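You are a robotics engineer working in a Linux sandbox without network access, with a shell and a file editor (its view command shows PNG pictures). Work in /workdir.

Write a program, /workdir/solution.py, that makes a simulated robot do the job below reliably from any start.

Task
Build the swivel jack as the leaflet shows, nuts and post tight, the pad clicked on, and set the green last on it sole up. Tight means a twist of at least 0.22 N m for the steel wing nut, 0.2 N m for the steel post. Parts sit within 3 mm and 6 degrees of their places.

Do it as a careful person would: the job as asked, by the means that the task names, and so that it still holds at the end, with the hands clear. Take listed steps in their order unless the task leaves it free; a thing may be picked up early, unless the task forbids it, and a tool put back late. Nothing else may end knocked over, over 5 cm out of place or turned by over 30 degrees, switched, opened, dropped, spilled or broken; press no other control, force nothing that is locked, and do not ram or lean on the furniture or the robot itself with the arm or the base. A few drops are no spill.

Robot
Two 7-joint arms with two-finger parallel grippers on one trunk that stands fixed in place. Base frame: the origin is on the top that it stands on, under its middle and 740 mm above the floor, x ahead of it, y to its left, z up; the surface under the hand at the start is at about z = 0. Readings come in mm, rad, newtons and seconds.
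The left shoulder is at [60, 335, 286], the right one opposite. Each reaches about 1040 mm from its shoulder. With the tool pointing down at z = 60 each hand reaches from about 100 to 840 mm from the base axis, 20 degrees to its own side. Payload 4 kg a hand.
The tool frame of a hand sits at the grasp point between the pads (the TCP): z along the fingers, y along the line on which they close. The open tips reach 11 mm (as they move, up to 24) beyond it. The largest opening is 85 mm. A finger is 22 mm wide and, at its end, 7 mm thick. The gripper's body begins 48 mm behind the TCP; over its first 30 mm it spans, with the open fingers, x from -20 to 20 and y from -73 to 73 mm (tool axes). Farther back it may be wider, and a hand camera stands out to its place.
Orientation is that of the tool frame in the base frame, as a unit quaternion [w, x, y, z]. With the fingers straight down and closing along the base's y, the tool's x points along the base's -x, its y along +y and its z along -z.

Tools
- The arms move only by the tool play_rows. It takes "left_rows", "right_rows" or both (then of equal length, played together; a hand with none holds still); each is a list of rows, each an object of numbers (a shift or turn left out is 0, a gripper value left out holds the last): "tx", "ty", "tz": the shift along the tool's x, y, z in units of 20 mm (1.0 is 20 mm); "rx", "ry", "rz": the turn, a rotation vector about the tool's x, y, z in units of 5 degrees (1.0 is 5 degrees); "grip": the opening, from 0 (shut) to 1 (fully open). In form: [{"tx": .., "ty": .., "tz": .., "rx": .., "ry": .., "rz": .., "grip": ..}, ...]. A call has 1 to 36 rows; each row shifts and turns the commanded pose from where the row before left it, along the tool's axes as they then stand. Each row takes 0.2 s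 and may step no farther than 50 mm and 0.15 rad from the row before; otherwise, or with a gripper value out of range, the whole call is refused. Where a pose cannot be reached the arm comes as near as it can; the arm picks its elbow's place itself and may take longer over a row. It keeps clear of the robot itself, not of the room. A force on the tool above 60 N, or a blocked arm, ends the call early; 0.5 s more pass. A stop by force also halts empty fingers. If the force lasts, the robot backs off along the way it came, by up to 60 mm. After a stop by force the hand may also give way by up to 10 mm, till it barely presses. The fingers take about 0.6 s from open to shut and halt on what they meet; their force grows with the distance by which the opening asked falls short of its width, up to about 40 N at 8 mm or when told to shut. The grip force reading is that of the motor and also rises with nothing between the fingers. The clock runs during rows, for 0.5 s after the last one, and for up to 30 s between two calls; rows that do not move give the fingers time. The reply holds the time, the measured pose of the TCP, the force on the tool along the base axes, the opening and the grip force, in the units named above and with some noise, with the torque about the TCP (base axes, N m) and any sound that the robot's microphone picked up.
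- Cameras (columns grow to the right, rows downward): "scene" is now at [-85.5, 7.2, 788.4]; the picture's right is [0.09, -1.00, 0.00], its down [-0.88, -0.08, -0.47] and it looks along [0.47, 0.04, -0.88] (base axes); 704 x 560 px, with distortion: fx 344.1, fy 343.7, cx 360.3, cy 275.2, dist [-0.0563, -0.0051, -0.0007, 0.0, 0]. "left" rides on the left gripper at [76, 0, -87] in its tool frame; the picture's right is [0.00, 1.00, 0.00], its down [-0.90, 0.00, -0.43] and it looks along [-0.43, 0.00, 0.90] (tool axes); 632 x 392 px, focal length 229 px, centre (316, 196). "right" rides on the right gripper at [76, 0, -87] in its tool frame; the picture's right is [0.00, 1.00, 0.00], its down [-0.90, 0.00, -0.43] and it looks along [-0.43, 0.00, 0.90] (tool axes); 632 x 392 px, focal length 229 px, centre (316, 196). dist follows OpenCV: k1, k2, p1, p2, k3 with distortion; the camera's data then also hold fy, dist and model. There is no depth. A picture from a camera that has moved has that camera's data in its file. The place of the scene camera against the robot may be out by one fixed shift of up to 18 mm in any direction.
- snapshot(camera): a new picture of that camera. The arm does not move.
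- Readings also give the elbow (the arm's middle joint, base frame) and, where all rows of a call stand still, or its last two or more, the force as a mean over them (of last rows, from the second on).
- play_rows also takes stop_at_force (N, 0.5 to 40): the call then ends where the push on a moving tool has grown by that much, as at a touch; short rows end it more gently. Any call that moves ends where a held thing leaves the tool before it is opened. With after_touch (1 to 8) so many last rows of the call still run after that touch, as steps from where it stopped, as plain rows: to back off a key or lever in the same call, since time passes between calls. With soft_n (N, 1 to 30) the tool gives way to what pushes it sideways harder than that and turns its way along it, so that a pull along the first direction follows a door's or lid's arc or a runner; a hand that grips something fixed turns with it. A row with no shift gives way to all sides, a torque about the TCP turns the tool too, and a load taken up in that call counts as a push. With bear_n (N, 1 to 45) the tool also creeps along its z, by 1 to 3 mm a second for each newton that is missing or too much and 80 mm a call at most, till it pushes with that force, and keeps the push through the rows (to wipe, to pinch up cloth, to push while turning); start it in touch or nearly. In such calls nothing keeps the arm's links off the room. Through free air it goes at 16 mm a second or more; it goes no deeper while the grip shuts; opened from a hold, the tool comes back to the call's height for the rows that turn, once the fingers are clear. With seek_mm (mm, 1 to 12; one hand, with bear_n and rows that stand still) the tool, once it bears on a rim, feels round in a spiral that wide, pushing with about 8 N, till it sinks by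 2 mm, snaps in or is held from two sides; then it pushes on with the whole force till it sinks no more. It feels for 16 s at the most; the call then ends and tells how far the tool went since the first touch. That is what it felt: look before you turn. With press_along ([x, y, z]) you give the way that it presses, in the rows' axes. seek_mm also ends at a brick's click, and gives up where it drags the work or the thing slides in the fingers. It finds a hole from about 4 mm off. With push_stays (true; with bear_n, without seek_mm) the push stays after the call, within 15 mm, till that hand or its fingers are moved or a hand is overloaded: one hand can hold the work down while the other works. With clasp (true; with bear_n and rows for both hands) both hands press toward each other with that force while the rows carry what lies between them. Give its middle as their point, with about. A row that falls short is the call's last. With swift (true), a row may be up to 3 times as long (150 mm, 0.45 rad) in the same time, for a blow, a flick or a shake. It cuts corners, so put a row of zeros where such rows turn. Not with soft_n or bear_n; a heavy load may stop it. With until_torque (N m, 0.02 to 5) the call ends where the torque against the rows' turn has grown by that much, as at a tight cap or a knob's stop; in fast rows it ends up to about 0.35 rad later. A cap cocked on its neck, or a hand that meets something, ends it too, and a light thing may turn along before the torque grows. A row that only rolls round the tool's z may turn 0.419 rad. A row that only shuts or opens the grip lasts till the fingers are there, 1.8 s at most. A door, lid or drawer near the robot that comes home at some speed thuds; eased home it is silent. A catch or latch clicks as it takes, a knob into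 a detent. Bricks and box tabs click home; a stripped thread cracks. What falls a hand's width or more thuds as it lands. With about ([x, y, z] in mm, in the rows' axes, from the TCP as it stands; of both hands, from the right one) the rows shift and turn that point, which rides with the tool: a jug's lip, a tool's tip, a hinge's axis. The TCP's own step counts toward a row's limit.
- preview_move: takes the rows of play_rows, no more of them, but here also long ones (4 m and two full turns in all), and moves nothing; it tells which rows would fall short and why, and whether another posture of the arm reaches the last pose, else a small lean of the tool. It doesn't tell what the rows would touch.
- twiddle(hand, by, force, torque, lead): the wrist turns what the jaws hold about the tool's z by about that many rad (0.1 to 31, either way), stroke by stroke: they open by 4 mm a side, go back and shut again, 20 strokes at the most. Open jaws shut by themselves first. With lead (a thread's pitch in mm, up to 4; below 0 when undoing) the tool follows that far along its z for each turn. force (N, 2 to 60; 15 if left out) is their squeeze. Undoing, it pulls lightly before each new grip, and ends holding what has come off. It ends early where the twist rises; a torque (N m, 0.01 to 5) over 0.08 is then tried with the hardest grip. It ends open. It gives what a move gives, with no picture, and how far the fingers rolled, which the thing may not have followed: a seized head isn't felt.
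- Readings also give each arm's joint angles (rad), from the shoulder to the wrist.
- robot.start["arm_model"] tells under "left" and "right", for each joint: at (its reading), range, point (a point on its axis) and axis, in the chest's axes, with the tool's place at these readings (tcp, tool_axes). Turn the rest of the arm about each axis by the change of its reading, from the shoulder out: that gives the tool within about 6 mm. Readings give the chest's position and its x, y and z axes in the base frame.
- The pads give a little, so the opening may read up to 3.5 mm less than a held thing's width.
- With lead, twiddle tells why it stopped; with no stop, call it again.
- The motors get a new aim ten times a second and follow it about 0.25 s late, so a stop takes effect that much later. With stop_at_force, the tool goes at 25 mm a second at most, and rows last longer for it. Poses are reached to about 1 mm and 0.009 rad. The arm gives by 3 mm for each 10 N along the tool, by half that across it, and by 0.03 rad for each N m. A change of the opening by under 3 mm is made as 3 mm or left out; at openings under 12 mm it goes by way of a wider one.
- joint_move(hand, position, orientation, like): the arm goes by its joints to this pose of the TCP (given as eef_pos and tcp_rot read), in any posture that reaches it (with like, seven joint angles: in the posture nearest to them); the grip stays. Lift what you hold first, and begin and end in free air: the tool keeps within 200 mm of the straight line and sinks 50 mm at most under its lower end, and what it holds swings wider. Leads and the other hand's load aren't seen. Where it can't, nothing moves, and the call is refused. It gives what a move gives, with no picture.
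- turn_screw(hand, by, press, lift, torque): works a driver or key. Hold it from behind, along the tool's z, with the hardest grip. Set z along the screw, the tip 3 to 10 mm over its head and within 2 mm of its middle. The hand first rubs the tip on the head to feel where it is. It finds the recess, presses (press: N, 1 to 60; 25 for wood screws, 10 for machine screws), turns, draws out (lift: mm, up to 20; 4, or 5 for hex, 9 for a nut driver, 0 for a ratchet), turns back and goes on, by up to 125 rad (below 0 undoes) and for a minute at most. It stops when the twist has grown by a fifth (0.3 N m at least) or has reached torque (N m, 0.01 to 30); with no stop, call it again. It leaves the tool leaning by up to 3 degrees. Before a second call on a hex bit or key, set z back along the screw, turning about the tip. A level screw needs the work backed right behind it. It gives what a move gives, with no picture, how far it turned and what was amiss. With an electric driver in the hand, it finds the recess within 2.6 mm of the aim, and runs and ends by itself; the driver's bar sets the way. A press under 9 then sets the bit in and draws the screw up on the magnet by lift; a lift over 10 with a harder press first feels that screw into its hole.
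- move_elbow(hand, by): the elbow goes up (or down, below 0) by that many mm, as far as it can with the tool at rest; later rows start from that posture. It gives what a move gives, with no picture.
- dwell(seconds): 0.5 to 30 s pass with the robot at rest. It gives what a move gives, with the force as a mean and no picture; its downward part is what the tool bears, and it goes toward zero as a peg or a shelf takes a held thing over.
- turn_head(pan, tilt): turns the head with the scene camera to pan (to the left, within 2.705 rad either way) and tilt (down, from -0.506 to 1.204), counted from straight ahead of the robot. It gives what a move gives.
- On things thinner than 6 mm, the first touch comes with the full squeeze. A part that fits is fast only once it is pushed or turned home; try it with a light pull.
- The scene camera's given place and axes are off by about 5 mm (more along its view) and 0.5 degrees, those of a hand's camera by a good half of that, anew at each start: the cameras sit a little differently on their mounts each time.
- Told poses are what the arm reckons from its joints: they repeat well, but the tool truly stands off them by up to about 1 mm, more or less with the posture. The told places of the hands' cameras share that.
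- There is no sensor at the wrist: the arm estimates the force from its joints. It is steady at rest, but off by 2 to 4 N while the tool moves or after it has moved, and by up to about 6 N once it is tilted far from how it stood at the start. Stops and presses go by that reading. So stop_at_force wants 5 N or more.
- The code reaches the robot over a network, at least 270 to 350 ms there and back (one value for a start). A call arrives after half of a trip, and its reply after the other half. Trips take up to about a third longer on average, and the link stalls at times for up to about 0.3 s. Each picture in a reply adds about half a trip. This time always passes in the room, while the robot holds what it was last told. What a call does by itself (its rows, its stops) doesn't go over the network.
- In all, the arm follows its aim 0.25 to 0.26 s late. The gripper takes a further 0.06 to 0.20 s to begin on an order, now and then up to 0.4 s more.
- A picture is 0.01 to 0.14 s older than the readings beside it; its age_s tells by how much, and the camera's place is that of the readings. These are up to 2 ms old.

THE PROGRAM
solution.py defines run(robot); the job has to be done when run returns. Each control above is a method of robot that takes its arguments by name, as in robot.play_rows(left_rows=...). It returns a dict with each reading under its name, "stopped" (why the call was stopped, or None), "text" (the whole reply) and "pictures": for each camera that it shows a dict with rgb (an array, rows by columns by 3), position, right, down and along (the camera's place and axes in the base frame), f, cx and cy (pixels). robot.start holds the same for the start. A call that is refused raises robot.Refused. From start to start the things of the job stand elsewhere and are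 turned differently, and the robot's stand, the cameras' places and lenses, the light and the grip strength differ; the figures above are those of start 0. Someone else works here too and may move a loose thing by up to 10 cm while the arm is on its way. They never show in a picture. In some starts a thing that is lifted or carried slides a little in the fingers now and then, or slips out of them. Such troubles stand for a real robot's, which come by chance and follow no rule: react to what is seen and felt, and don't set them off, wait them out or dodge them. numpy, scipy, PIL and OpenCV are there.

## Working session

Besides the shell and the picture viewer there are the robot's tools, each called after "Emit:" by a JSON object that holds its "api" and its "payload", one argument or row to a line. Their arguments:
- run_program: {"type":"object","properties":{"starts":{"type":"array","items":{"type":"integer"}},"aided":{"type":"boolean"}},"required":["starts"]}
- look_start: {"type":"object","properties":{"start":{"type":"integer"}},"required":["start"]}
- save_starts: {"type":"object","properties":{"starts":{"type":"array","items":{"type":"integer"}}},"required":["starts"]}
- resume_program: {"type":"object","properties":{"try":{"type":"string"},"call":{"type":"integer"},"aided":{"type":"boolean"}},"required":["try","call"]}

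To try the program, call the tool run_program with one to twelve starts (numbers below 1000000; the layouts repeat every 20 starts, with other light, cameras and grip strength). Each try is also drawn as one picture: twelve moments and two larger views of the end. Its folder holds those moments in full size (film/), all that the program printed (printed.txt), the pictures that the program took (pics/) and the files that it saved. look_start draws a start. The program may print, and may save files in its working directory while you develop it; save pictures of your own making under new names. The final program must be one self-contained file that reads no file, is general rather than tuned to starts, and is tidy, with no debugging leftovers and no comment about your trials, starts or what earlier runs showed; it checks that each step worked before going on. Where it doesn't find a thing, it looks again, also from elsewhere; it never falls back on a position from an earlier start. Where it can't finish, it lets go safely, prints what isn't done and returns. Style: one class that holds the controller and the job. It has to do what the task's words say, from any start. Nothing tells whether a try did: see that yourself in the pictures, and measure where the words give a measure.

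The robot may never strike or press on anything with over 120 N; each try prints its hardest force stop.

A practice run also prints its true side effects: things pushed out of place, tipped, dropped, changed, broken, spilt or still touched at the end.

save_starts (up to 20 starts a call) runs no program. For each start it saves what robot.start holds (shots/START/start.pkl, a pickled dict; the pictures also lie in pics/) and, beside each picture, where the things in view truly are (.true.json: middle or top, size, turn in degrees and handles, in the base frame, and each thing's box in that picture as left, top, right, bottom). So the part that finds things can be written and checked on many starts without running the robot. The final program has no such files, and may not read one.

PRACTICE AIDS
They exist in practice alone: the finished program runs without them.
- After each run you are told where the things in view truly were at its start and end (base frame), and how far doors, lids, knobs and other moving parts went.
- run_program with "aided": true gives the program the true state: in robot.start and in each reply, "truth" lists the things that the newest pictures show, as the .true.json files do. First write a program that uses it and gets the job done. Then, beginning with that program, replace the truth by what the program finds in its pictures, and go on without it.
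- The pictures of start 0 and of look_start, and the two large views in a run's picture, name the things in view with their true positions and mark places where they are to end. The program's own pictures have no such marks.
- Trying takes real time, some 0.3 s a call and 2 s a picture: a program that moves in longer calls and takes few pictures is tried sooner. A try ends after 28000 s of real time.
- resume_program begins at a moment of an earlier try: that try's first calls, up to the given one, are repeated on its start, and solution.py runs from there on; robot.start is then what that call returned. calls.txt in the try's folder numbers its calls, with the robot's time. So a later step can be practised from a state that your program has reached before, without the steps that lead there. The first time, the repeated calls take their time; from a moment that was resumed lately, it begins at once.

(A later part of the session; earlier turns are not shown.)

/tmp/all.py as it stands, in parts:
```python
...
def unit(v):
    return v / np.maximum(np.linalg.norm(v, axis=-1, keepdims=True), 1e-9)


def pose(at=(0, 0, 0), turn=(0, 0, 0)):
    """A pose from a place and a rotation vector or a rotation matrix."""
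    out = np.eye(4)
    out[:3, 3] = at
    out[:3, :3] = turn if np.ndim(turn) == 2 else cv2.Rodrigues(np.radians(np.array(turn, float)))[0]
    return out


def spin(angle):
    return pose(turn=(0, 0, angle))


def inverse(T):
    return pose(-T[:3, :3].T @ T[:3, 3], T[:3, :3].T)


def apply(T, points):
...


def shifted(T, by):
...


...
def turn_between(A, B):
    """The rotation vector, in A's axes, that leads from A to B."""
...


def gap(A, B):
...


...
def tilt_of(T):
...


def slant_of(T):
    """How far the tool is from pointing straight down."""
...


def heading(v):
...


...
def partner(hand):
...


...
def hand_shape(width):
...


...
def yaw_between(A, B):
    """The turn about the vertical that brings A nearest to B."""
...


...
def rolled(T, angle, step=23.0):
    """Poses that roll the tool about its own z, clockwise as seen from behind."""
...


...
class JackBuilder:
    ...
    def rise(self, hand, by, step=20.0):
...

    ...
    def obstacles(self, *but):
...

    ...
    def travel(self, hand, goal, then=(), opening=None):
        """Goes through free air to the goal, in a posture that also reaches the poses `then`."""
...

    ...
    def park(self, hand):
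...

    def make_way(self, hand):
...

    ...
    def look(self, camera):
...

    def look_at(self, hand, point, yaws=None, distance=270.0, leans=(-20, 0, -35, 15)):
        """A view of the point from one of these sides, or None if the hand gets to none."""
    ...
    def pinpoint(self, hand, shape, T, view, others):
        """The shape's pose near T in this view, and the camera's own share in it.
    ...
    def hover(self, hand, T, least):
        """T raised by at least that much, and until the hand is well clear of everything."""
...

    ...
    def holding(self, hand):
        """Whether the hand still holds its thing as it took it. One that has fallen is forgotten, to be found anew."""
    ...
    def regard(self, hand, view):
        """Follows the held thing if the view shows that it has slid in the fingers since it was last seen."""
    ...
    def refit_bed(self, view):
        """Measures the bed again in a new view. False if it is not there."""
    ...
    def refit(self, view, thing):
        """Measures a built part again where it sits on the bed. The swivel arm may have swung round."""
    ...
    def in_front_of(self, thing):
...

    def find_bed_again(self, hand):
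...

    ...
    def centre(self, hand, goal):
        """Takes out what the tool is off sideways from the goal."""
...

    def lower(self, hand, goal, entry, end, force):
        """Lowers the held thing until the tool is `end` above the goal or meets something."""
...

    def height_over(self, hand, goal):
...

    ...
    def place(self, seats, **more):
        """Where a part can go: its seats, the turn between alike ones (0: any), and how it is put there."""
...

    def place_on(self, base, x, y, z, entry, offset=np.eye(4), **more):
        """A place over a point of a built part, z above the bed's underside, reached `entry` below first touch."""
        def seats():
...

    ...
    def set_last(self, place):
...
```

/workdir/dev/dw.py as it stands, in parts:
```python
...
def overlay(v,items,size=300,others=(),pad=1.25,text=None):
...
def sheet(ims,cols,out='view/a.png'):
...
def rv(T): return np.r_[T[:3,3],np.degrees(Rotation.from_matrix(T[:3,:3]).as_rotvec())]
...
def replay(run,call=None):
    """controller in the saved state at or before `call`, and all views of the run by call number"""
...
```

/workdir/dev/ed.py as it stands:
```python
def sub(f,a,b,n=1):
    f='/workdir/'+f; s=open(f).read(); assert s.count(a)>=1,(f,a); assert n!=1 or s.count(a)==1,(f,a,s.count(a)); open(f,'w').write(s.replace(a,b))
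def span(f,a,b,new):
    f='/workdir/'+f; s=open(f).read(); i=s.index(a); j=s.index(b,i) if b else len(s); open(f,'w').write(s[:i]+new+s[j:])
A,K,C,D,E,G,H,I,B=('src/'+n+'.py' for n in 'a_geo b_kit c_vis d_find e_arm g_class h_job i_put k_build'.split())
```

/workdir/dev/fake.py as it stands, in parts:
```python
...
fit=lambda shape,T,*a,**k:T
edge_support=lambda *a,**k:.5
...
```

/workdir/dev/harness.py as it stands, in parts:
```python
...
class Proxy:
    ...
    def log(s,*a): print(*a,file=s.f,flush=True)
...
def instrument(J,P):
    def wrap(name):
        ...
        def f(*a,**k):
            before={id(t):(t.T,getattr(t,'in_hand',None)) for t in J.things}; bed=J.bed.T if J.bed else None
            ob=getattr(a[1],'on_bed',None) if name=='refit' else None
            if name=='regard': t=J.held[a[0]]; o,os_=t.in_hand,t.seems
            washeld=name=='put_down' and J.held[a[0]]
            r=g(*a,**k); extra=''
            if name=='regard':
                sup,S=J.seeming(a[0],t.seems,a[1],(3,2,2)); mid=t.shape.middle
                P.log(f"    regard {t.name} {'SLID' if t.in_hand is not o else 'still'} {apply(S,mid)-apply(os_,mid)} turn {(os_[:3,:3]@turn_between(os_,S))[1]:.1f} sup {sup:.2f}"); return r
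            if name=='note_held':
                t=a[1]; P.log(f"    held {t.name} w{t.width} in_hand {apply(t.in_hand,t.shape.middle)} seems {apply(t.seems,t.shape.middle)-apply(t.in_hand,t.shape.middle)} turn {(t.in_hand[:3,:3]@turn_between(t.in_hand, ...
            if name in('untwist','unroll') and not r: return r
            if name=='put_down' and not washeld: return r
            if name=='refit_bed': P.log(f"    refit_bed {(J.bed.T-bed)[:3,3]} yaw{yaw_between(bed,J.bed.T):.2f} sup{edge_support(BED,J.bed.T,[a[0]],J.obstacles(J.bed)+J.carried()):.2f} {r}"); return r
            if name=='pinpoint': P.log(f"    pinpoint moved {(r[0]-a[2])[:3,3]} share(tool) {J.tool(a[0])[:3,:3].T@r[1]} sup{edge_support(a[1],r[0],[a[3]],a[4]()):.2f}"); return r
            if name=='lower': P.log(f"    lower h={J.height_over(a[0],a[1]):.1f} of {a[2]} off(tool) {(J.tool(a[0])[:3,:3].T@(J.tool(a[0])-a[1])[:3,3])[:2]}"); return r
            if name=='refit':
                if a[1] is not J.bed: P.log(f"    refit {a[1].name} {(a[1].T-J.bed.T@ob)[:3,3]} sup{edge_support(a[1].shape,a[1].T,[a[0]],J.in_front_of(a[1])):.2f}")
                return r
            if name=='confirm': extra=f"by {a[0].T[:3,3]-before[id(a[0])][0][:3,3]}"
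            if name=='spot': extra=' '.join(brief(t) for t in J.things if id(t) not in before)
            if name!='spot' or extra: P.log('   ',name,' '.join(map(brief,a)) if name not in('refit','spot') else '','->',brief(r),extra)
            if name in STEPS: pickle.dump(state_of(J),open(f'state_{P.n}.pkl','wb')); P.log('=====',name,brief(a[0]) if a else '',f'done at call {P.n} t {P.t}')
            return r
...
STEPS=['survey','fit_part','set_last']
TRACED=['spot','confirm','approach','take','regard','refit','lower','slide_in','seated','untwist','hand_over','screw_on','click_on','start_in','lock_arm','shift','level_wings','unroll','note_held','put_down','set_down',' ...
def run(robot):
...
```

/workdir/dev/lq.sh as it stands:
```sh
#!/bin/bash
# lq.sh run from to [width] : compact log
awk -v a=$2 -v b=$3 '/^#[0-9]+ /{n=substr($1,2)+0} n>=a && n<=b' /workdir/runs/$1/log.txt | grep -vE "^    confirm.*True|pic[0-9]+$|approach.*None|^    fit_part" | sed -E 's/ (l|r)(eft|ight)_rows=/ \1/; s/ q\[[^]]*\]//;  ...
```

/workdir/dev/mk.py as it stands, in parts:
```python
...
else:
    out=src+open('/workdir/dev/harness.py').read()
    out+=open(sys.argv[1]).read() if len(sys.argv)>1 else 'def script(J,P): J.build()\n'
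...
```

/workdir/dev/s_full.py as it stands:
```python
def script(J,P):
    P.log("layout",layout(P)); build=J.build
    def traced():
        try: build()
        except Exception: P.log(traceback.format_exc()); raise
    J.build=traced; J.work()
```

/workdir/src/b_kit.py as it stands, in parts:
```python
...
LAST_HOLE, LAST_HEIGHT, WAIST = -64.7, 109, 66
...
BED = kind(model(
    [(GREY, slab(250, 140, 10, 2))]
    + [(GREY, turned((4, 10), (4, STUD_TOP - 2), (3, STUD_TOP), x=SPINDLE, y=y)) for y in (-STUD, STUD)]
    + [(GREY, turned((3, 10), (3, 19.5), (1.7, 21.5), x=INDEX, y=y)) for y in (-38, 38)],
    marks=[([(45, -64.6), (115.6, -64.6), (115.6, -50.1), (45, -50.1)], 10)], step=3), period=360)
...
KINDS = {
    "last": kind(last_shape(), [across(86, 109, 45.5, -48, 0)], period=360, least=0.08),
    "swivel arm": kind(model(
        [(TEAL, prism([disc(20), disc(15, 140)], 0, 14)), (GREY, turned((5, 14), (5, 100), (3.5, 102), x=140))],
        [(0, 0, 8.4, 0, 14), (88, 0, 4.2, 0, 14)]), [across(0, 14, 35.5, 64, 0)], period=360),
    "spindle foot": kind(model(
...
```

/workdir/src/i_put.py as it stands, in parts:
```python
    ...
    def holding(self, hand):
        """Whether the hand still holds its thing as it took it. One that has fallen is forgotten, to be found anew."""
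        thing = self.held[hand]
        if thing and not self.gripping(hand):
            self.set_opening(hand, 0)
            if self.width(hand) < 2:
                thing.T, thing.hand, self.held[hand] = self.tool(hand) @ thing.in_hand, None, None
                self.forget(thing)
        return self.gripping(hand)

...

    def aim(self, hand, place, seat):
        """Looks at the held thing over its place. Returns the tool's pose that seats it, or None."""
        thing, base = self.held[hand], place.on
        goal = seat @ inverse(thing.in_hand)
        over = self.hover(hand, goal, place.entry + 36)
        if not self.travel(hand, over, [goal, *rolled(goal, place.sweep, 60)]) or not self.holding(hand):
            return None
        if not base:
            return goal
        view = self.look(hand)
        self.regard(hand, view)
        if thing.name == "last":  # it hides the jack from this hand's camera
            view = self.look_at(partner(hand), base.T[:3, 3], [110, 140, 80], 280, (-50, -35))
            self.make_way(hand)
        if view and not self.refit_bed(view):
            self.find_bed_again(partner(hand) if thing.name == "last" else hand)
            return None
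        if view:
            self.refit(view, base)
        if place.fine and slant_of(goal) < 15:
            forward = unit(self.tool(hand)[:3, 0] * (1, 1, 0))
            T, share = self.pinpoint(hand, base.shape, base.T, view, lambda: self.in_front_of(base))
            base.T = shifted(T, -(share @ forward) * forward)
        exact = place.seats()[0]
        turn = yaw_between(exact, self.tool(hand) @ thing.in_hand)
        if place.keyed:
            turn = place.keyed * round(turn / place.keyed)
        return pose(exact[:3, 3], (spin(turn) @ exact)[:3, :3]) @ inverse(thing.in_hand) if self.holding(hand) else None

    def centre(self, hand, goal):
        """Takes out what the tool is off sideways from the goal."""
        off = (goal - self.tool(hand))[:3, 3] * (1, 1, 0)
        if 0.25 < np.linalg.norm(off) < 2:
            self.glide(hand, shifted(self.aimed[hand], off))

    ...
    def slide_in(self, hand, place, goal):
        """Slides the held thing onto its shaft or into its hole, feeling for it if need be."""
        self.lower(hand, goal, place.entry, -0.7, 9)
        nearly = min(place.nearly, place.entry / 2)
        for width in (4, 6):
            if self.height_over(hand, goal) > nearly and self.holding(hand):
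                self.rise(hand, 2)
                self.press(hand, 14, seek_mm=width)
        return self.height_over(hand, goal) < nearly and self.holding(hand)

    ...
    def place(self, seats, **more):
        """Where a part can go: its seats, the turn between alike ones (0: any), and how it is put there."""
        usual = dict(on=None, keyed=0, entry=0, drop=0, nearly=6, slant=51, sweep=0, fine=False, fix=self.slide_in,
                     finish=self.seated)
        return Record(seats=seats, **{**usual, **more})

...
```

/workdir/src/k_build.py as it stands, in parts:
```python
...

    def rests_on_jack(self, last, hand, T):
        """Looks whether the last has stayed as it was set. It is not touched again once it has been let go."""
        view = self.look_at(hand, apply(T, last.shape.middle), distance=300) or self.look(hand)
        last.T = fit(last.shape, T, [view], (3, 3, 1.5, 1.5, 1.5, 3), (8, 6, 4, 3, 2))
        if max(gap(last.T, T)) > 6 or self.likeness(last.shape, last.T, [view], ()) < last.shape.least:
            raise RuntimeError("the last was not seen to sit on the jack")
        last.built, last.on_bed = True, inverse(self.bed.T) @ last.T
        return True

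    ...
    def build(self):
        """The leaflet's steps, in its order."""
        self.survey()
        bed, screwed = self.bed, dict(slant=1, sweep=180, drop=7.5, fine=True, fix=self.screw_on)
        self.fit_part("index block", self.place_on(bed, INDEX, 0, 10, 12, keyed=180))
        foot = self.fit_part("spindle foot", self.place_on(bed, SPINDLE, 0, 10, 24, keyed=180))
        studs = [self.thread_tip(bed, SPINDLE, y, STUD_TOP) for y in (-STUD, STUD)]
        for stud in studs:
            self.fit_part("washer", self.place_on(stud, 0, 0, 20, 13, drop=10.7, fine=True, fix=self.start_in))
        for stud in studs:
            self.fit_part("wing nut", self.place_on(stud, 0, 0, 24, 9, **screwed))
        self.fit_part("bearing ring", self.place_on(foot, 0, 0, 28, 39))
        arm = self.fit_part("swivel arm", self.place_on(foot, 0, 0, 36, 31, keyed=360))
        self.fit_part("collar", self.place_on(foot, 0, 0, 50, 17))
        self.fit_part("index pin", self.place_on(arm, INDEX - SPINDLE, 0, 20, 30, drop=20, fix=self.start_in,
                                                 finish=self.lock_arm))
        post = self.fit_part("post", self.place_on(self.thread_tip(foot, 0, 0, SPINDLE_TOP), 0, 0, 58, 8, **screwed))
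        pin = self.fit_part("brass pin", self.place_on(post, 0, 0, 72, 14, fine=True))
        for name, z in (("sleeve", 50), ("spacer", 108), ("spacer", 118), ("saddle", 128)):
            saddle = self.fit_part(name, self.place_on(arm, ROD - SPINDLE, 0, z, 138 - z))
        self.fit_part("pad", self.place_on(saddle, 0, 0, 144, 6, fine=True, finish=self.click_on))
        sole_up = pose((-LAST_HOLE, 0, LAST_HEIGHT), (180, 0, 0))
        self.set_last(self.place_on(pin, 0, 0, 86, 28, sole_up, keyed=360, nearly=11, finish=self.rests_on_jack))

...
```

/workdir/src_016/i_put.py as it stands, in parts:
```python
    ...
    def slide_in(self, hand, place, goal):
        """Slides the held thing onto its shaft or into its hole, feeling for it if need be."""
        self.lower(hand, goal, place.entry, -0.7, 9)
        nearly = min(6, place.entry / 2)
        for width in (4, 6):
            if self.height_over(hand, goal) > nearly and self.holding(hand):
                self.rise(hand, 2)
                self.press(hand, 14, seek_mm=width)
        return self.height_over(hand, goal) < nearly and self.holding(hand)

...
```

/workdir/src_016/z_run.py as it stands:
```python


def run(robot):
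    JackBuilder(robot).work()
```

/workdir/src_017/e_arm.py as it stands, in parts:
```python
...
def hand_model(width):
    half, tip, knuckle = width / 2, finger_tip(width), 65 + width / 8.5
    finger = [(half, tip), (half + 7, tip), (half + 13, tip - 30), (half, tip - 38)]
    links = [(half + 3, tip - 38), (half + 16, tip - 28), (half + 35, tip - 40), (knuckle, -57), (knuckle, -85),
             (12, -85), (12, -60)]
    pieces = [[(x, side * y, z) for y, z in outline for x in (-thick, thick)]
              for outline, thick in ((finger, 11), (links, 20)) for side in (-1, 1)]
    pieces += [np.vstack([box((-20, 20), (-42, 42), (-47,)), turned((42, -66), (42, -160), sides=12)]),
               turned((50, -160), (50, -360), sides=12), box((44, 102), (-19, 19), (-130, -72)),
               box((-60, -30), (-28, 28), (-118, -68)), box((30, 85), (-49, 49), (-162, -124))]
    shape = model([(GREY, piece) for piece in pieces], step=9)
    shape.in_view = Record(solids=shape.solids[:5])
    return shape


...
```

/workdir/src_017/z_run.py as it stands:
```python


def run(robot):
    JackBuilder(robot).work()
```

```bash
cd /workdir; cat > /tmp/e2.py <<'E'
exec(open('/workdir/dev/ed.py').read())
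span(I,'    def aim(self, hand, place, seat):','    def centre(self','''    def sight(self, hand, place, goal):
        """Measures the held thing and what it goes onto with the hand's own camera. False if the bed has moved off."""
        view, base = self.look(hand), place.on
        self.regard(hand, view)
        if not self.refit_bed(view):
            self.find_bed_again(hand)
            return False
        self.refit(view, base)
        if place.fine and slant_of(goal) < 15:
            forward = unit(self.tool(hand)[:3, 0] * (1, 1, 0))
            T, share = self.pinpoint(hand, base.shape, base.T, view, lambda: self.in_front_of(base))
            base.T = shifted(T, -(share @ forward) * forward)
        return True

    def aim(self, hand, place, seat):
        """Looks at the held thing over its place. Returns the tool's pose that seats it, or None."""
        thing = self.held[hand]
        goal = seat @ inverse(thing.in_hand)
        over = self.hover(hand, goal, place.entry + 36)
        if not self.travel(hand, over, [goal, *rolled(goal, place.sweep, 60)]) or not self.holding(hand):
            return None
        if not place.on:
            return goal
        if not place.sight(hand, place, goal) or not self.holding(hand):
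            return None
        exact = place.seats()[0]
        turn = yaw_between(exact, self.tool(hand) @ thing.in_hand)
        if place.keyed:
            turn = place.keyed * round(turn / place.keyed)
        return pose(exact[:3, 3], (spin(turn) @ exact)[:3, :3]) @ inverse(thing.in_hand)

''')
sub(I,'''        nearly = min(place.nearly, place.entry / 2)
''','''        nearly = min(6, place.entry / 2)
''')
sub(I,'''        usual = dict(on=None, keyed=0, entry=0, drop=0, nearly=6, slant=51, sweep=0, fine=False, fix=self.slide_in,
                     finish=self.seated)''','''        usual = dict(on=None, keyed=0, entry=0, drop=0, slant=51, sweep=0, fine=False, tries=3, sight=self.sight,
                     fix=self.slide_in, finish=self.seated)''')
sub(I,'''        thing = self.held[hand]
        for _ in range(3):
            goal = self.aim(''','''        thing = self.held[hand]
        for _ in range(place.tries):
            goal = self.aim(''')
sub(B,'''    def rests_on_jack(self''','''    def sight_last(self, hand, place, goal):
        """The last hides the jack from its own hand's camera, so the other hand looks at both from two sides."""
        last, pin, views = self.held[hand], place.on, []
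        for yaws in ([45, 55, 65], [95, 85, 105]):
            view = self.look_at(partner(hand), apply(pin.T, (0, 0, 70)), yaws, 240, (-70, -55))
            if view and self.refit_bed(view):
                self.refit(view, pin)
                view.pin = pin.T
                views.append(view)
            elif view:
                self.find_bed_again(partner(hand))
        self.make_way(hand)
        for view in views:
            view.T = shifted(view.T, (pin.T - view.pin)[:3, 3])
        tool = self.tool(hand)
        others = [*self.obstacles(), (hand_shape(WAIST), tool)]
        poses = [fit(last.shape, tool @ pose(turn=(0, pivot, 0)) @ last.in_hand, views, (5, 1, 5, 0.7, 8, 0.7),
                     (10, 7, 5, 4, 3, 2, 2), others, tool[:3, :3]) for pivot in range(-24, 25, 6)]
        support, T = max(((edge_support(last.shape, T, views, others), T) for T in poses), key=lambda pair: pair[0])
        if support > 0.2:
            last.in_hand = inverse(tool) @ T
        return support > 0.2 and gap(tool @ last.in_hand, place.seats()[0])[0] < place.entry + 150

    def ease_on(self, hand, place, goal):
        """Lowers the last onto its pin without feeling for it, since a push would swing it round in the fingers."""
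        self.lower(hand, goal, place.entry, -0.7, 8)
        return self.height_over(hand, goal) < 11 and self.holding(hand)

    def rests_on_jack(self''')
sub(B,'''        return support > 0.2 and gap(tool @ last.in_hand, place.seats()[0])[0] < place.entry + 150
''','''        return support > 0.2
''')
sub(B,'''        self.set_last(self.place_on(pin, 0, 0, 86, 28, sole_up, keyed=360, nearly=11, finish=self.rests_on_jack))''','''        self.set_last(self.place_on(pin, 0, 0, 86, 28, sole_up, keyed=360, tries=10, sight=self.sight_last,
                                    fix=self.ease_on, finish=self.rests_on_jack))''')
sub('dev/harness.py',"'perch','rescue']","'perch','rescue','sight_last','ease_on']")
sub('dev/harness.py',"            if name=='confirm': extra","""            if name=='sight_last':
                t=J.held[a[0]]; T=J.tool(a[0])@t.in_hand; tr=[x for x in J.reading.get('truth',[]) if x['name']=='green last']
                P.log(f"    sight_last {r} moved hole {apply(t.in_hand,(LAST_HOLE,0,109))-apply(before[id(t)][1],(LAST_HOLE,0,109))} turn {turn_between(before[id(t)][1],t.in_hand)} centre {apply(T,t.shape.middle)} yaw {heading(T[:3,0]):.1f} tilt {tilt_of(T):.1f} pin {a[1].on.T[:3,3]}",[(x['centre'],x['yaw'],x['tilt']) for x in tr]); return r
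            if name=='confirm': extra""")
E
python3 /tmp/e2.py; cat > dev/s_last2.py <<'E'
def script(J,P):
    pin=[t for t in J.things if t.name=='brass pin'][0]
    sole_up=pose((-LAST_HOLE,0,LAST_HEIGHT),(180,0,0)); n=[0]
    def fix(hand,place,goal):
        n[0]+=1; off={1:(0,6,0),2:(3,0,0),3:(0,-5,0)}.get(n[0],(0,0,0))
        r=J.ease_on(hand,place,shifted(goal,np.array(off,float)))
        if n[0]==3 and not r: J.rise(hand,-4,2)
        return r and n[0]>5
    J.snapped=True
    J.set_last(J.place_on(pin,0,0,86,28,sole_up,keyed=360,tries=10,sight=J.sight_last,fix=fix,finish=J.rests_on_jack))
    J.park('right')
E
python3 dev/mk.py dev/s_full.py; ls states | head -30; sed -n 1,80p dev/fake.py
```

```text
state_0.pkl
state_1.pkl
state_2.pkl
state_3.pkl
state_4.pkl
state_5.pkl
state_6.pkl
import sys,os,pickle,glob
os.makedirs('/tmp/fk',exist_ok=True); os.chdir('/tmp/fk')
exec(compile(open('/workdir/solution.py').read(),'/workdir/solution.py','exec'))
class Fake:
    class Refused(Exception): pass
    def __init__(s,n):
        s.start=pickle.load(open(f'/workdir/shots/{n}/start.pkl','rb')); s.r={k:v for k,v in s.start.items() if k!='pictures'}; s.r['text']=''; s.r['stopped']=None
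        s.T={h:pose(s.r[h+'_eef_pos'],Rotation.from_quat(np.roll(s.r[h+'_tcp_rot'],-1)).as_matrix()) for h in HANDS}
    def out(s):
        for h in HANDS: s.r[h+'_eef_pos']=s.T[h][:3,3].round(1).tolist(); s.r[h+'_tcp_rot']=np.roll(Rotation.from_matrix(s.T[h][:3,:3]).as_quat(),1).tolist()
        return dict(s.r)
    def play_rows(s,**k):
        for h in HANDS:
            for r in k.get(h+'_rows',()):
                d=np.array([r.get(a,0) for a in ('tx','ty','tz','rx','ry','rz')]); assert np.linalg.norm(d[:3])<=2.5 and (np.linalg.norm(d[3:])<=1.718 or abs(d[5])<4.8 and np.abs(d[3:5]).max()<1e-3),d
                s.T[h]=s.T[h]@pose(d[:3]*20,d[3:]*5); s.r['time_s']+=.2
                if 'grip' in r: s.r[h+'_gripper_width']=r['grip']*85 or (JJ.held[h].width if JJ.held[h] else s.w)
        s.r['time_s']+=.85; o=s.out(); o['heard']='snap' if k.get('bear_n')==28 else None; o['stopped']='the torque grew' if k.get('until_torque')==.4 else None
        return o
    def preview_move(s,**k): return dict(text='every row is in reach')
    def snapshot(s,camera): return dict(pictures=s.start['pictures'],text='')
    def joint_move(s,hand,position,orientation,like): s.T[hand]=pose(position,Rotation.from_quat(np.roll(orientation,-1)).as_matrix()); return s.out()
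    def __getattr__(s,n): return lambda **k: s.out()
fit=lambda shape,T,*a,**k:T
edge_support=lambda *a,**k:.5
def survey(J):
    global JJ; JJ=J; restore(J,pickle.load(open(STATE.replace('N',str(N)),'rb'))); print('missing',J.missing())
_loose=JackBuilder.loose
def loose(J,name,near=None):
    if not any(t.name==name and not t.built for t in J.things):
        c=[t for t in TRUTH(N) if NAMES.get(t["name"])==name]; sh=KINDS[name]; print("adding",name)
        p=c[0]["centre"] if c else (330,-200,0); J.things.append(Record(name=name,shape=sh,T=J.settled(sh,pose(p,LYING if c and c[0]["tilt"]>80 else (0,0,0))@pose(-sh.middle)),score=.3,hand=None,built=False,views=[]))
    return _loose(J,name,near)
JackBuilder.loose=loose
import json
exec([l for l in open("/workdir/dev/dw.py") if l.startswith("NAMES")][0])
TRUTH=lambda n:[x for f in glob.glob(f"/workdir/shots/{n}/pics/*.true.json") for x in json.load(open(f))["things"]]
JackBuilder.survey=survey; JackBuilder.review=lambda *a:None
_take=JackBuilder.take
def take(J,t,p): J.robot.r.w=p.width; r=_take(J,t,p); J.robot.r.w=WAIST; return r
JackBuilder.take=take
_go=JackBuilder.go
def go(J,hand,goal,then=(),opening=None):
    r=_go(J,hand,goal,then,opening)
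    if not r and os.environ.get('DBG'):
        a=J.aimed[hand]; print('NO ROUTE',hand,rv(a),rv(goal),'ends',J.room(hand,a,30),J.room(hand,goal,30),strain_at(hand,goal))
        for h in (0,max(a[2,3],goal[2,3])+70,max(a[2,3],goal[2,3])+180):
            print('  ',round(h),[(round(float(strain_at(hand,T)),1),round(J.room(hand,T,21))) for T in course(hand,a,goal,h,0)])
    return r
JackBuilder.go=go
STATE=sys.argv[1]
JackBuilder.likeness=lambda *a:.5; JackBuilder.holds_fast=lambda *a:True; JackBuilder.twist=lambda *a:.4; JackBuilder.raise_elbow=lambda *a:False; JackBuilder.untwist=lambda *a:False; JackBuilder.refit=lambda J,v,t:setattr(t,'T',J.bed.T@t.on_bed) if t is not J.bed else None
for n in map(int,sys.argv[2:]): N=n; print('layout',n); run(Fake(n)); os.system(f'cp log.txt log{n}.txt; grep -E "FAILED|Error|^end|untwist|shun|put_down|nudge|take.*False" log.txt')
```

```bash
cd /workdir; timeout 550 python3 dev/fake.py /workdir/states/state_N.pkl 0 1 2 3 6 2>&1 | cut -c1-200; grep -B3 -A12 "hand_over" /tmp/fk/log0.txt | cut -c1-200; grep "=====" runs/017_start2[0-6]/log.txt | grep "fit_part pad"
```

```text
end 461 cpu 22.236848932
end 450 cpu 45.507627398
end 462 cpu 64.516816351
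end 478 cpu 90.725694521
end 473 cpu 120.874407761
layout 0
missing []
The jack is built and the last sits on it.
layout 1
missing ['brass pin']
adding brass pin
The jack is built and the last sits on it.
layout 2
missing []
The jack is built and the last sits on it.
layout 3
missing ['brass pin']
adding brass pin
The jack is built and the last sits on it.
layout 6
missing []
adding wing nut
The jack is built and the last sits on it.
#439 c0 pic94
    held last w66 in_hand [-27.5  -0.6  40.5] seems [0. 0. 0.] turn -0.0
#441 t603 c0  left_rows=26 p[334.3, 639.7, 290.0] F[0.0, 0.0, 0.0] M[0.0, 0.0, 0.0] w85.0 g0.1 q[0.0, 0.4, -0.7, 1.5, 0.3, 1.3, 2.4] 
    hand_over <plan left c9.7 at[460.  376.8 116.3] lean0 slant0 open63.5> . -> [ 251.6   68.1  209.   127.4 -127.2   -0. ] 
#443 t611 c0  right_rows=36 p[261.1, 93.6, 261.2] F[0.0, 0.0, 0.0] M[0.0, 0.0, 0.0] w66 g0.1 q[0.7, 0.5, 1.2, 1.6, -0.5, 1.4, -2.6] 
#444 t612 c0  right_rows=1 p[251.6, 96.1, 259.1] F[0.0, 0.0, 0.0] M[0.0, 0.0, 0.0] w66 g0.1 q[0.7, 0.5, 1.2, 1.6, -0.5, 1.4, -2.6] 
#446 t619 c0  left_rows=32 p[352.7, 233.9, 189.2] F[0.0, 0.0, 0.0] M[0.0, 0.0, 0.0] w85.0 g0.1 q[0.0, 0.4, -0.7, 1.5, 0.3, 1.3, 2.4] 
#447 c0 pic95
    refit_bed [0. 0. 0.] yaw0.00 sup0.50 True
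    refit brass pin [0. 0. 0.] sup0.50
#449 t621 c0  left_rows=7 p[239.1, 275.3, 189.2] F[0.0, 0.0, 0.0] M[0.0, 0.0, 0.0] w85.0 g0.1 q[0.0, 0.4, -0.7, 1.5, 0.3, 1.3, 2.4] 
#450 c0 pic96
    refit_bed [0. 0. 0.] yaw0.00 sup0.50 True
    refit brass pin [0. 0. 0.] sup0.50
#452 t629 c0  left_rows=34 p[334.3, 639.7, 290.0] F[0.0, 0.0, 0.0] M[0.0, 0.0, 0.0] w85.0 g0.1 q[0.0, 0.4, -0.7, 1.5, 0.3, 1.3, 2.4] 
    sight_last True moved hole [-41.8   0.    6.7] turn [-0. 24. -0.] centre [251.1  54.5 233.3] yaw -89.9 tilt 156.0 pin [251.5 132.8  86. ] []
runs/017_start20/log.txt:===== fit_part pad done at call 637 t 1230.2
runs/017_start21/log.txt:===== fit_part pad done at call 639 t 1234.7
runs/017_start22/log.txt:===== fit_part pad done at call 586 t 1146.0
runs/017_start24/log.txt:===== fit_part pad done at call 645 t 1317.7
runs/017_start25/log.txt:===== fit_part pad done at call 638 t 1229.1
runs/017_start26/log.txt:===== fit_part pad done at call 669 t 1292.9
```

```bash
cd /workdir; python3 - <<'E'
exec(open('/workdir/dev/ed.py').read())
sub(B,"for pivot in range(-24, 25, 6)]","for pivot in (0, 6, -6, 12, -12, 20, -20)]")
E
python3 dev/mk.py dev/s_last2.py 017_start24 645
```

```text
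(no output)
```

Emit:
{"api": "resume_program", "payload": {
  "try": "017_start24",
  "call": 645,
  "aided": true
}}

```text
start 24: the program ran to its end; ended at 1567 s after 113 calls; force stops 0; side effects: none; picture: runs/018_start24/film.png
truly, at the start (base frame, mm): spindle foot middle [253.0, 358.0, 40.0], turned -90.0 degrees; steel washer middle [223.0, 535.0, 22.0], turned -90.0 degrees; steel washer middle [273.0, 535.0, 22.0], turned -90.0 degrees; index block middle [185.0, 457.0, 25.0], turned 72.0 degrees; brass bearing ring middle [73.0, -210.0, 4.0], turned -42.0 degrees; swivel arm middle [416.0, 91.0, 63.0], turned 121.0 degrees; black collar middle [273.0, -222.0, 16.0], turned -90.0 degrees; brass last pin middle [438.0, -27.0, 33.0], turned -90.0 degrees; red index pin middle [483.0, -160.0, 15.0], turned 86.0 degrees; long toe sleeve middle [530.0, -80.0, 10.0], turned -91.0 degrees; yellow spacer middle [130.0, -112.0, 5.0], turned 125.0 degrees; yellow spacer middle [157.0, -28.0, 11.0], turned -140.0 degrees; toe saddle middle [348.0, -81.0, 23.0], turned -138.0 degrees; green last middle [409.0, 427.0, 66.0], turned -90.0 degrees; steel wing nut middle [228.0, -29.0, 20.0], turned -39.0 degrees; steel wing nut middle [274.0, -86.0, 20.0], turned 166.0 degrees
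truly, at the end (base frame, mm): spindle foot middle [250.0, 233.0, 52.0], turned -90.0 degrees; steel washer middle [198.0, 233.0, 36.0], turned -90.0 degrees; steel washer middle [303.0, 232.0, 36.0], turned -77.0 degrees; index block middle [250.0, 145.0, 37.0], turned -90.0 degrees; brass bearing ring middle [250.0, 233.0, 46.0], turned -68.0 degrees; swivel arm middle [251.0, 165.0, 101.0], turned -90.0 degrees; black collar middle [250.0, 233.0, 68.0], turned -90.0 degrees; brass last pin middle [250.0, 233.0, 107.0], turned -77.0 degrees; red index pin middle [251.0, 145.0, 60.0], turned 19.0 degrees; long toe sleeve middle [252.0, 93.0, 93.0], turned -67.0 degrees; green last middle [248.0, 169.0, 154.0], turned -91.0 degrees; steel wing nut middle [198.0, 233.0, 48.0], turned 165.0 degrees; steel wing nut middle [304.0, 233.0, 48.0], turned 60.0 degrees; steel post middle [250.0, 233.0, 86.0], turned 136.0 degrees; far heel margin middle [342.0, -723.0, 186.0], turned to 74.5 degrees (shut 0.0, open 80.0); near heel margin middle [283.0, -723.0, 186.0], turned to 77.1 degrees (shut 0.0, open 80.0)
truly, parts that move: far heel margin turns from 0 (shut) to 80 (open) degrees: 74.5 at the start, 74.5 to 74.5 on the way, 74.5 at the end; near heel margin turns from 0 (shut) to 80 (open) degrees: 77.1 at the start, 77.1 to 77.1 on the way, 77.1 at the end
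```

```bash
cd /workdir; dev/lq.sh 018_start24 0 2000 260 | grep -E "held|sight_last|lower|ease_on|refit|hand_over|FORCE|=====|rror|Trace"
```

```text
 held last w45.1 in_hand [-48.3 0.9 49.9] seems [-0.1 0.1 0.6] turn 0.1
 held last w65.9 in_hand [-27.3 -1. 40.7] seems [-0.3 0. -1.2] turn -0.9
 held last w65.9 in_hand [-27.2 -0.6 41. ] seems [-0.2 0.1 -1.6] turn -1.8
 hand_over <plan left c9.9 at[408. 475.2 116.3] lean0 slant0 open63.5> . -> [250.7 167.1 209.1 127.1 -127.4 0. ] 
 refit_bed [-0.5 1.3 -0.1] yaw0.16 sup0.67 True
 refit brass pin [0. -0. -0.] sup0.49
 refit_bed [-0.3 -0.3 -0. ] yaw0.03 sup0.67 True
 refit brass pin [-0. 0. -0.] sup0.59
 sight_last True moved hole [-2.9 2. -2.9] turn [1.4 -0.4 -0.1] centre [250.6 164.7 223.4] yaw -90.0 tilt 178.5 pin [249.9 232.9 85.9] [([251.0,164.0,222.0],-90.0,178)]
#684 t1411 r11 sf=8 p[250.6,205.3,220.4] F[-1.4,-2.8,1.0] Mz0.11 w65.3 r8 FORCE
 lower h=28.0 of 28 off(tool) [-1.3 -0.4]
 ease_on right . [250.2 206.1 192.4 -127.2 -127.2 3.1] -> False 
 refit_bed [-0. 0.5 0. ] yaw-0.02 sup0.67 True
 refit brass pin [0. -0. 0.] sup0.40
 refit_bed [-0. -0.7 -0. ] yaw0.03 sup0.67 True
 refit brass pin [-0. 0. -0.] sup0.54
 sight_last True moved hole [2.5 0.5 -1.3] turn [0.4 -1.5 0.1] centre [249.7 170.2 216.3] yaw -90.0 tilt 178.5 pin [249.8 232.7 86. ] [([249.0,170.0,215.0],-90.0,178)]
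#698 t1441 r11 sf=8 p[253.4,199.5,219.3] F[-3.0,-2.5,0.1] Mz0.19 w65.3 r8 FORCE
 lower h=27.2 of 28 off(tool) [-1.5 -0.8]
 ease_on right . [253.2 199.8 192.1 126.6 126.8 -5.2] -> False 
 refit_bed [-0. 0.2 -0. ] yaw-0.03 sup0.67 True
 refit brass pin [0. 0. -0.] sup0.49
 refit_bed [0.1 -0.1 0. ] yaw0.02 sup0.67 True
 refit brass pin [-0. 0. -0.] sup0.55
 sight_last True moved hole [3.5 -0.5 -2.1] turn [-0.2 -2.2 -0.4] centre [249.2 170.2 217.9] yaw -89.3 tilt 178.0 pin [249.9 232.8 86. ] [([249.0,170.0,216.0],-90.0,177)]
 lower h=2.9 of 28 off(tool) [1.7 -0.3]
 ease_on right . [250.2 194.7 191.5 125.9 125.1 -7.3] -> True 
 refit_bed [-0. 0.1 -0.1] yaw-0.01 sup0.68 True
 refit brass pin [-0. 0.1 -0. ] sup0.44
 refit_bed [-0.4 -0.1 0.1] yaw-0.00 sup0.68 True
 refit brass pin [0. 0. -0.] sup0.57
 sight_last True moved hole [2.6 -0.1 -1.1] turn [-0.1 -1.6 0.2] centre [249.2 170.2 217.6] yaw -90.0 tilt 178.4 pin [249.5 232.9 85.9] [([249.0,170.0,216.0],-90.0,178)]
 lower h=0.9 of 28 off(tool) [-0. -0.2]
 ease_on right . [249.9 199.6 191.5 124.9 124.4 -8.9] -> True 
 refit_bed [0.4 0.4 0. ] yaw-0.01 sup0.68 True
 refit brass pin [-0. 0. -0.] sup0.39
 refit_bed [0.1 -0.6 0. ] yaw0.04 sup0.67 True
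 refit brass pin [0. 0. -0.] sup0.55
 sight_last True moved hole [-0.3 0.2 0.2] turn [0.1 ] centre [248.9 168.6 218.3] yaw -90.1 tilt 179.9 pin [249.9 232.7 86. ] [([249.0,168.0,217.0],-91.0,180)]
 lower h=0.5 of 28 off(tool) [0.3 -0.3]
 ease_on right . [250.2 199.8 191.8 124.9 124.4 -9.1] -> True 
 refit_bed [-0.2 0.5 -0.1] yaw-0.01 sup0.69 True
 refit brass pin [0. 0. -0.] sup0.45
 refit_bed [0.2 -0.4 0. ] yaw-0.01 sup0.68 True
 refit brass pin [-0. 0. -0.] sup0.51
 sight_last True moved hole [-0. -0.1 -0.1] turn [-0.1 0. -0.1] centre [249.5 169.2 218.8] yaw -90.0 tilt 179.9 pin [249.8 232.9 86. ] [([249.0,169.0,218.0],-91.0,179)]
 lower h=0.7 of 28 off(tool) [0.2 -0.5]
 ease_on right . [250. 200. 191.6 125. 124.2 -8.9] -> True 
===== set_last . done at call 756 t 1560.7
```

```bash
cd /workdir; dev/lq.sh 018_start24 735 2000 200 | tail -32; cat > /tmp/l5.py <<'E'
exec(open('/workdir/dev/dw.py').read())
J,V=replay('018_start24',10000); S=KINDS['last']; last=[t for t in J.things if t.name=='last'][0]
ks=list(V); print(ks); print('bed',rv(J.bed.T),'last',apply(last.T,S.middle),heading(last.T[:3,0]),tilt_of(last.T),S.middle)
v=V[ks[-1]]; J.refit_bed(v); print('bed',rv(J.bed.T))
T=fit(S,last.T,[v],(3,3,.3,.3,.3,3),(4,3,2,2)); print(apply(T,S.middle),heading(T[:3,0]),apply(T,(LAST_HOLE,0,109)),edge_support(S,T,[v]))
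ims=[overlay(v,[(S,T),(BED,J.bed.T)],600,pad=1.3)]
for k in ks[-3:-1]:
    t=[x for x in V[k].reading['truth'] if x['name']=='green last'][0]
    T0=pose(t['centre'])@spin(t['yaw'])@pose(turn=(180,0,0))@pose(-S.middle)
    T=fit(S,T0,[V[j] for j in ks[-3:-1]],(3,3,3,3,3,3),(4,3,2,2)); print(t,apply(T,S.middle),heading(T[:3,0]),rv(T))
    ims.append(overlay(V[k],[(S,T)],600,pad=1.3))
sheet(ims,3)
for t in V[ks[-1]].reading['truth']: print(t['name'],t['centre'],t['yaw'],t['tilt'])
E
python3 /tmp/l5.py
```

```text
#736 t1522 l26 p[335.6,639.9,290.8] F[0.0,-1.2,-0.9] Mz-0.15 w85.1 
 sight_last True moved hole [-0.3 0.2 0.2] turn [0.1 ] centre [248.9 168.6 218.3] yaw -90.1 tilt 179.9 pin [249.9 232.7 86. ] [([249.0,168.0,217.0],-91.0,180)]
#737 t1524 r3 p[250.4,200.2,222.2] F[-0.9,-1.3,1.1] Mz0.16 w65.3 
#738 t1527 r11 sf=8 p[249.9,200.1,192.3] F[-1.2,-1.7,1.6] Mz0.29 w65.3 
 lower h=0.5 of 28 off(tool) [0.3 -0.3]
 ease_on right . [250.2 199.8 191.8 124.9 124.4 -9.1] -> True 
#739 t1530 r9 p[250.0,199.4,234.0] F[-1.3,-1.4,-1.4] Mz-0.08 w65.3 
 shun right [250.2 199.8 191.8 124.9 124.4 -9.1] -> None 
#741 t1531 r1 p[250.2,200.6,255.8] F[-1.3,-1.4,0.1] Mz0.1 w65.3 
#743 t1539 l31 p[332.0,349.3,189.2] F[1.0,0.9,1.1] Mz-0.03 w85.1 
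 refit_bed [-0.2 0.5 -0.1] yaw-0.01 sup0.69 True
 refit brass pin [0. 0. -0.] sup0.45
#746 t1542 l6 p[237.3,376.0,188.8] F[1.5,-0.7,0.0] Mz-0.09 w85.1 
 refit_bed [0.2 -0.4 0. ] yaw-0.01 sup0.68 True
 refit brass pin [-0. 0. -0.] sup0.51
#749 t1549 l26 p[335.7,638.8,290.5] F[1.4,-1.5,2.3] Mz-0.1 w85.1 
 sight_last True moved hole [-0. -0.1 -0.1] turn [-0.1 0. -0.1] centre [249.5 169.2 218.8] yaw -90.0 tilt 179.9 pin [249.8 232.9 86. ] [([249.0,169.0,218.0],-91.0,179)]
#750 t1551 r3 p[250.6,199.8,222.1] F[-0.6,-0.3,0.2] Mz0.09 w65.3 
#751 t1554 r11 sf=8 p[249.6,200.3,192.3] F[-2.6,-0.7,1.6] Mz0.27 w65.3 
 lower h=0.7 of 28 off(tool) [0.2 -0.5]
 ease_on right . [250. 200. 191.6 125. 124.2 -8.9] -> True 
#752 t1556 r1 p[249.6,200.3,191.2] F[-1.8,-0.9,1.0] Mz0.25 w75.2 
#753 t1558 r4 p[249.2,200.7,264.7] F[-1.4,-0.4,0.5] Mz0.1 w75.2 
#755 t1561 r4 p[249.7,96.2,345.3] F[-1.5,-1.5,-1.8] Mz0.1 w85.1 
 set_last . -> <last [249.1 167.2 210. 126.1 -128. 0.1] s0.46> 
===== set_last . done at call 756 t 1560.7
#758 t1567 r20 p[335.6,-638.9,291.3] F[-0.8,-0.1,-1.6] Mz-0.1 w85.1 
end 758 cpu 8.238262795
[650, 654, 659, 662, 665, 668, 669, 677, 680, 690, 694, 704, 707, 717, 720, 730, 734, 744, 747, 756]
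bed [250.7 162.5  14.    0.    0.  -89.9] last [248.3 167.5 155.5] -90.86474146209358 179.6792798328773 [-0.5  0.6 54.5]
bed [251.  160.5  14.   -0.   -0.  -90. ]
[248.3 167.4 155.6] -90.86002163880799 [249.7 231.3 100.8] 0.47221421615950115
{'name': 'green last', 'centre': [249.0, 169.0, 217.0], 'size': [224.0, 80.0, 109.0], 'yaw': -91.0, 'tilt': 180, 'foot_top_z': [162.0, 273.0]} [249.2 169.5 218.5] -90.2193734614069 [ 249.8  168.9  273.  -127.   127.5    0.1]
{'name': 'green last', 'centre': [249.0, 169.0, 217.0], 'size': [224.0, 80.0, 109.0], 'yaw': -90.0, 'tilt': 180, 'foot_top_z': [162.0, 273.0]} [249.2 169.6 218.6] -90.1667922294679 [ 249.9  169.   273.1 -127.1  127.5    0.1]
spindle foot [250.0, 233.0, 52.0] -90.0 0
steel washer [198.0, 233.0, 36.0] -90.0 0
steel washer [303.0, 232.0, 36.0] -77.0 0
index block [250.0, 145.0, 37.0] -90.0 0
brass bearing ring [250.0, 233.0, 46.0] -68.0 0
swivel arm [251.0, 165.0, 101.0] -90.0 0
black collar [250.0, 233.0, 68.0] -90.0 0
brass last pin [250.0, 233.0, 107.0] -77.0 0
red index pin [251.0, 145.0, 60.0] 19.0 0
long toe sleeve [252.0, 93.0, 93.0] -67.0 180
yellow spacer [251.0, 93.0, 127.0] 123.0 0
yellow spacer [251.0, 93.0, 137.0] -130.0 0
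toe saddle [251.0, 93.0, 153.0] -138.0 0
green last [248.0, 169.0, 154.0] -91.0 180
steel wing nut [198.0, 233.0, 48.0] 165.0 0
steel wing nut [304.0, 233.0, 48.0] 60.0 0
```

View /workdir/view/a.png

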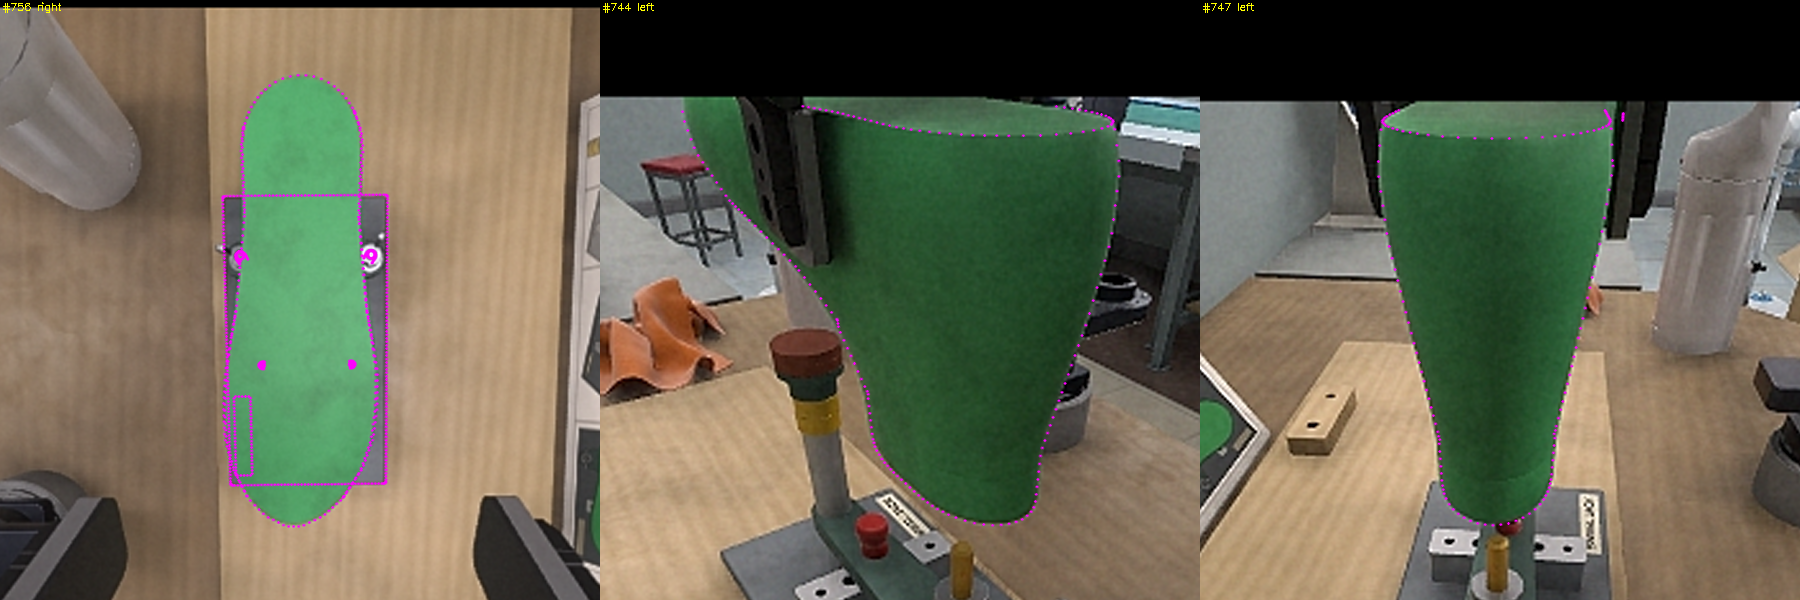

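```bash
cd /workdir; cat > /tmp/e3.py <<'E'
exec(open('/workdir/dev/ed.py').read())
sub(E,"Record(solids=shape.solids[:5])","Record(solids=shape.solids[:5], corners=shape.corners)")
span(B,"        tool = self.tool(hand)\n        others = [*self.obstacles(), (hand_shape(WAIST)","    def ease_on",'''        shape, tool, sole = last.shape, self.tool(hand), self.look(hand)
        others = [*self.obstacles(), (hand_shape(WAIST).in_view, tool)]
        poses = [fit(shape, tool @ pose(turn=(0, pivot, 0)) @ last.in_hand, [*views, sole], (5, 1, 5, 1, 8, 1),
                     (10, 7, 5, 4, 3, 2, 2), others, tool[:3, :3]) for pivot in (0, 6, -6, 12, -12, 20, -20)]
        T = max(poses, key=lambda T: edge_support(shape, T, views, others))
        T = fit(shape, T, views, (2, 2, 0.3, 0.01, 0.01, 0.01), (3, 2, 2), others)
        seen = edge_support(shape, T, views, others) > 0.2
        if seen:
            last.in_hand = inverse(tool) @ T
        return seen

''')
E
python3 /tmp/e3.py; python3 dev/mk.py dev/s_full.py;  timeout 550 python3 dev/fake.py /workdir/states/state_N.pkl 0 2>&1 | cut -c1-200; grep sight_last /tmp/fk/log0.txt; cp -r src src_019
```

```text
end 462 cpu 21.249459375
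layout 0
missing []
The jack is built and the last sits on it.
    sight_last True moved hole [-0.  0.  0.] turn [-0. -0.  0.] centre [251.   68.6 218.6] yaw -89.9 tilt 180.0 pin [251.5 132.8  86. ] []
```

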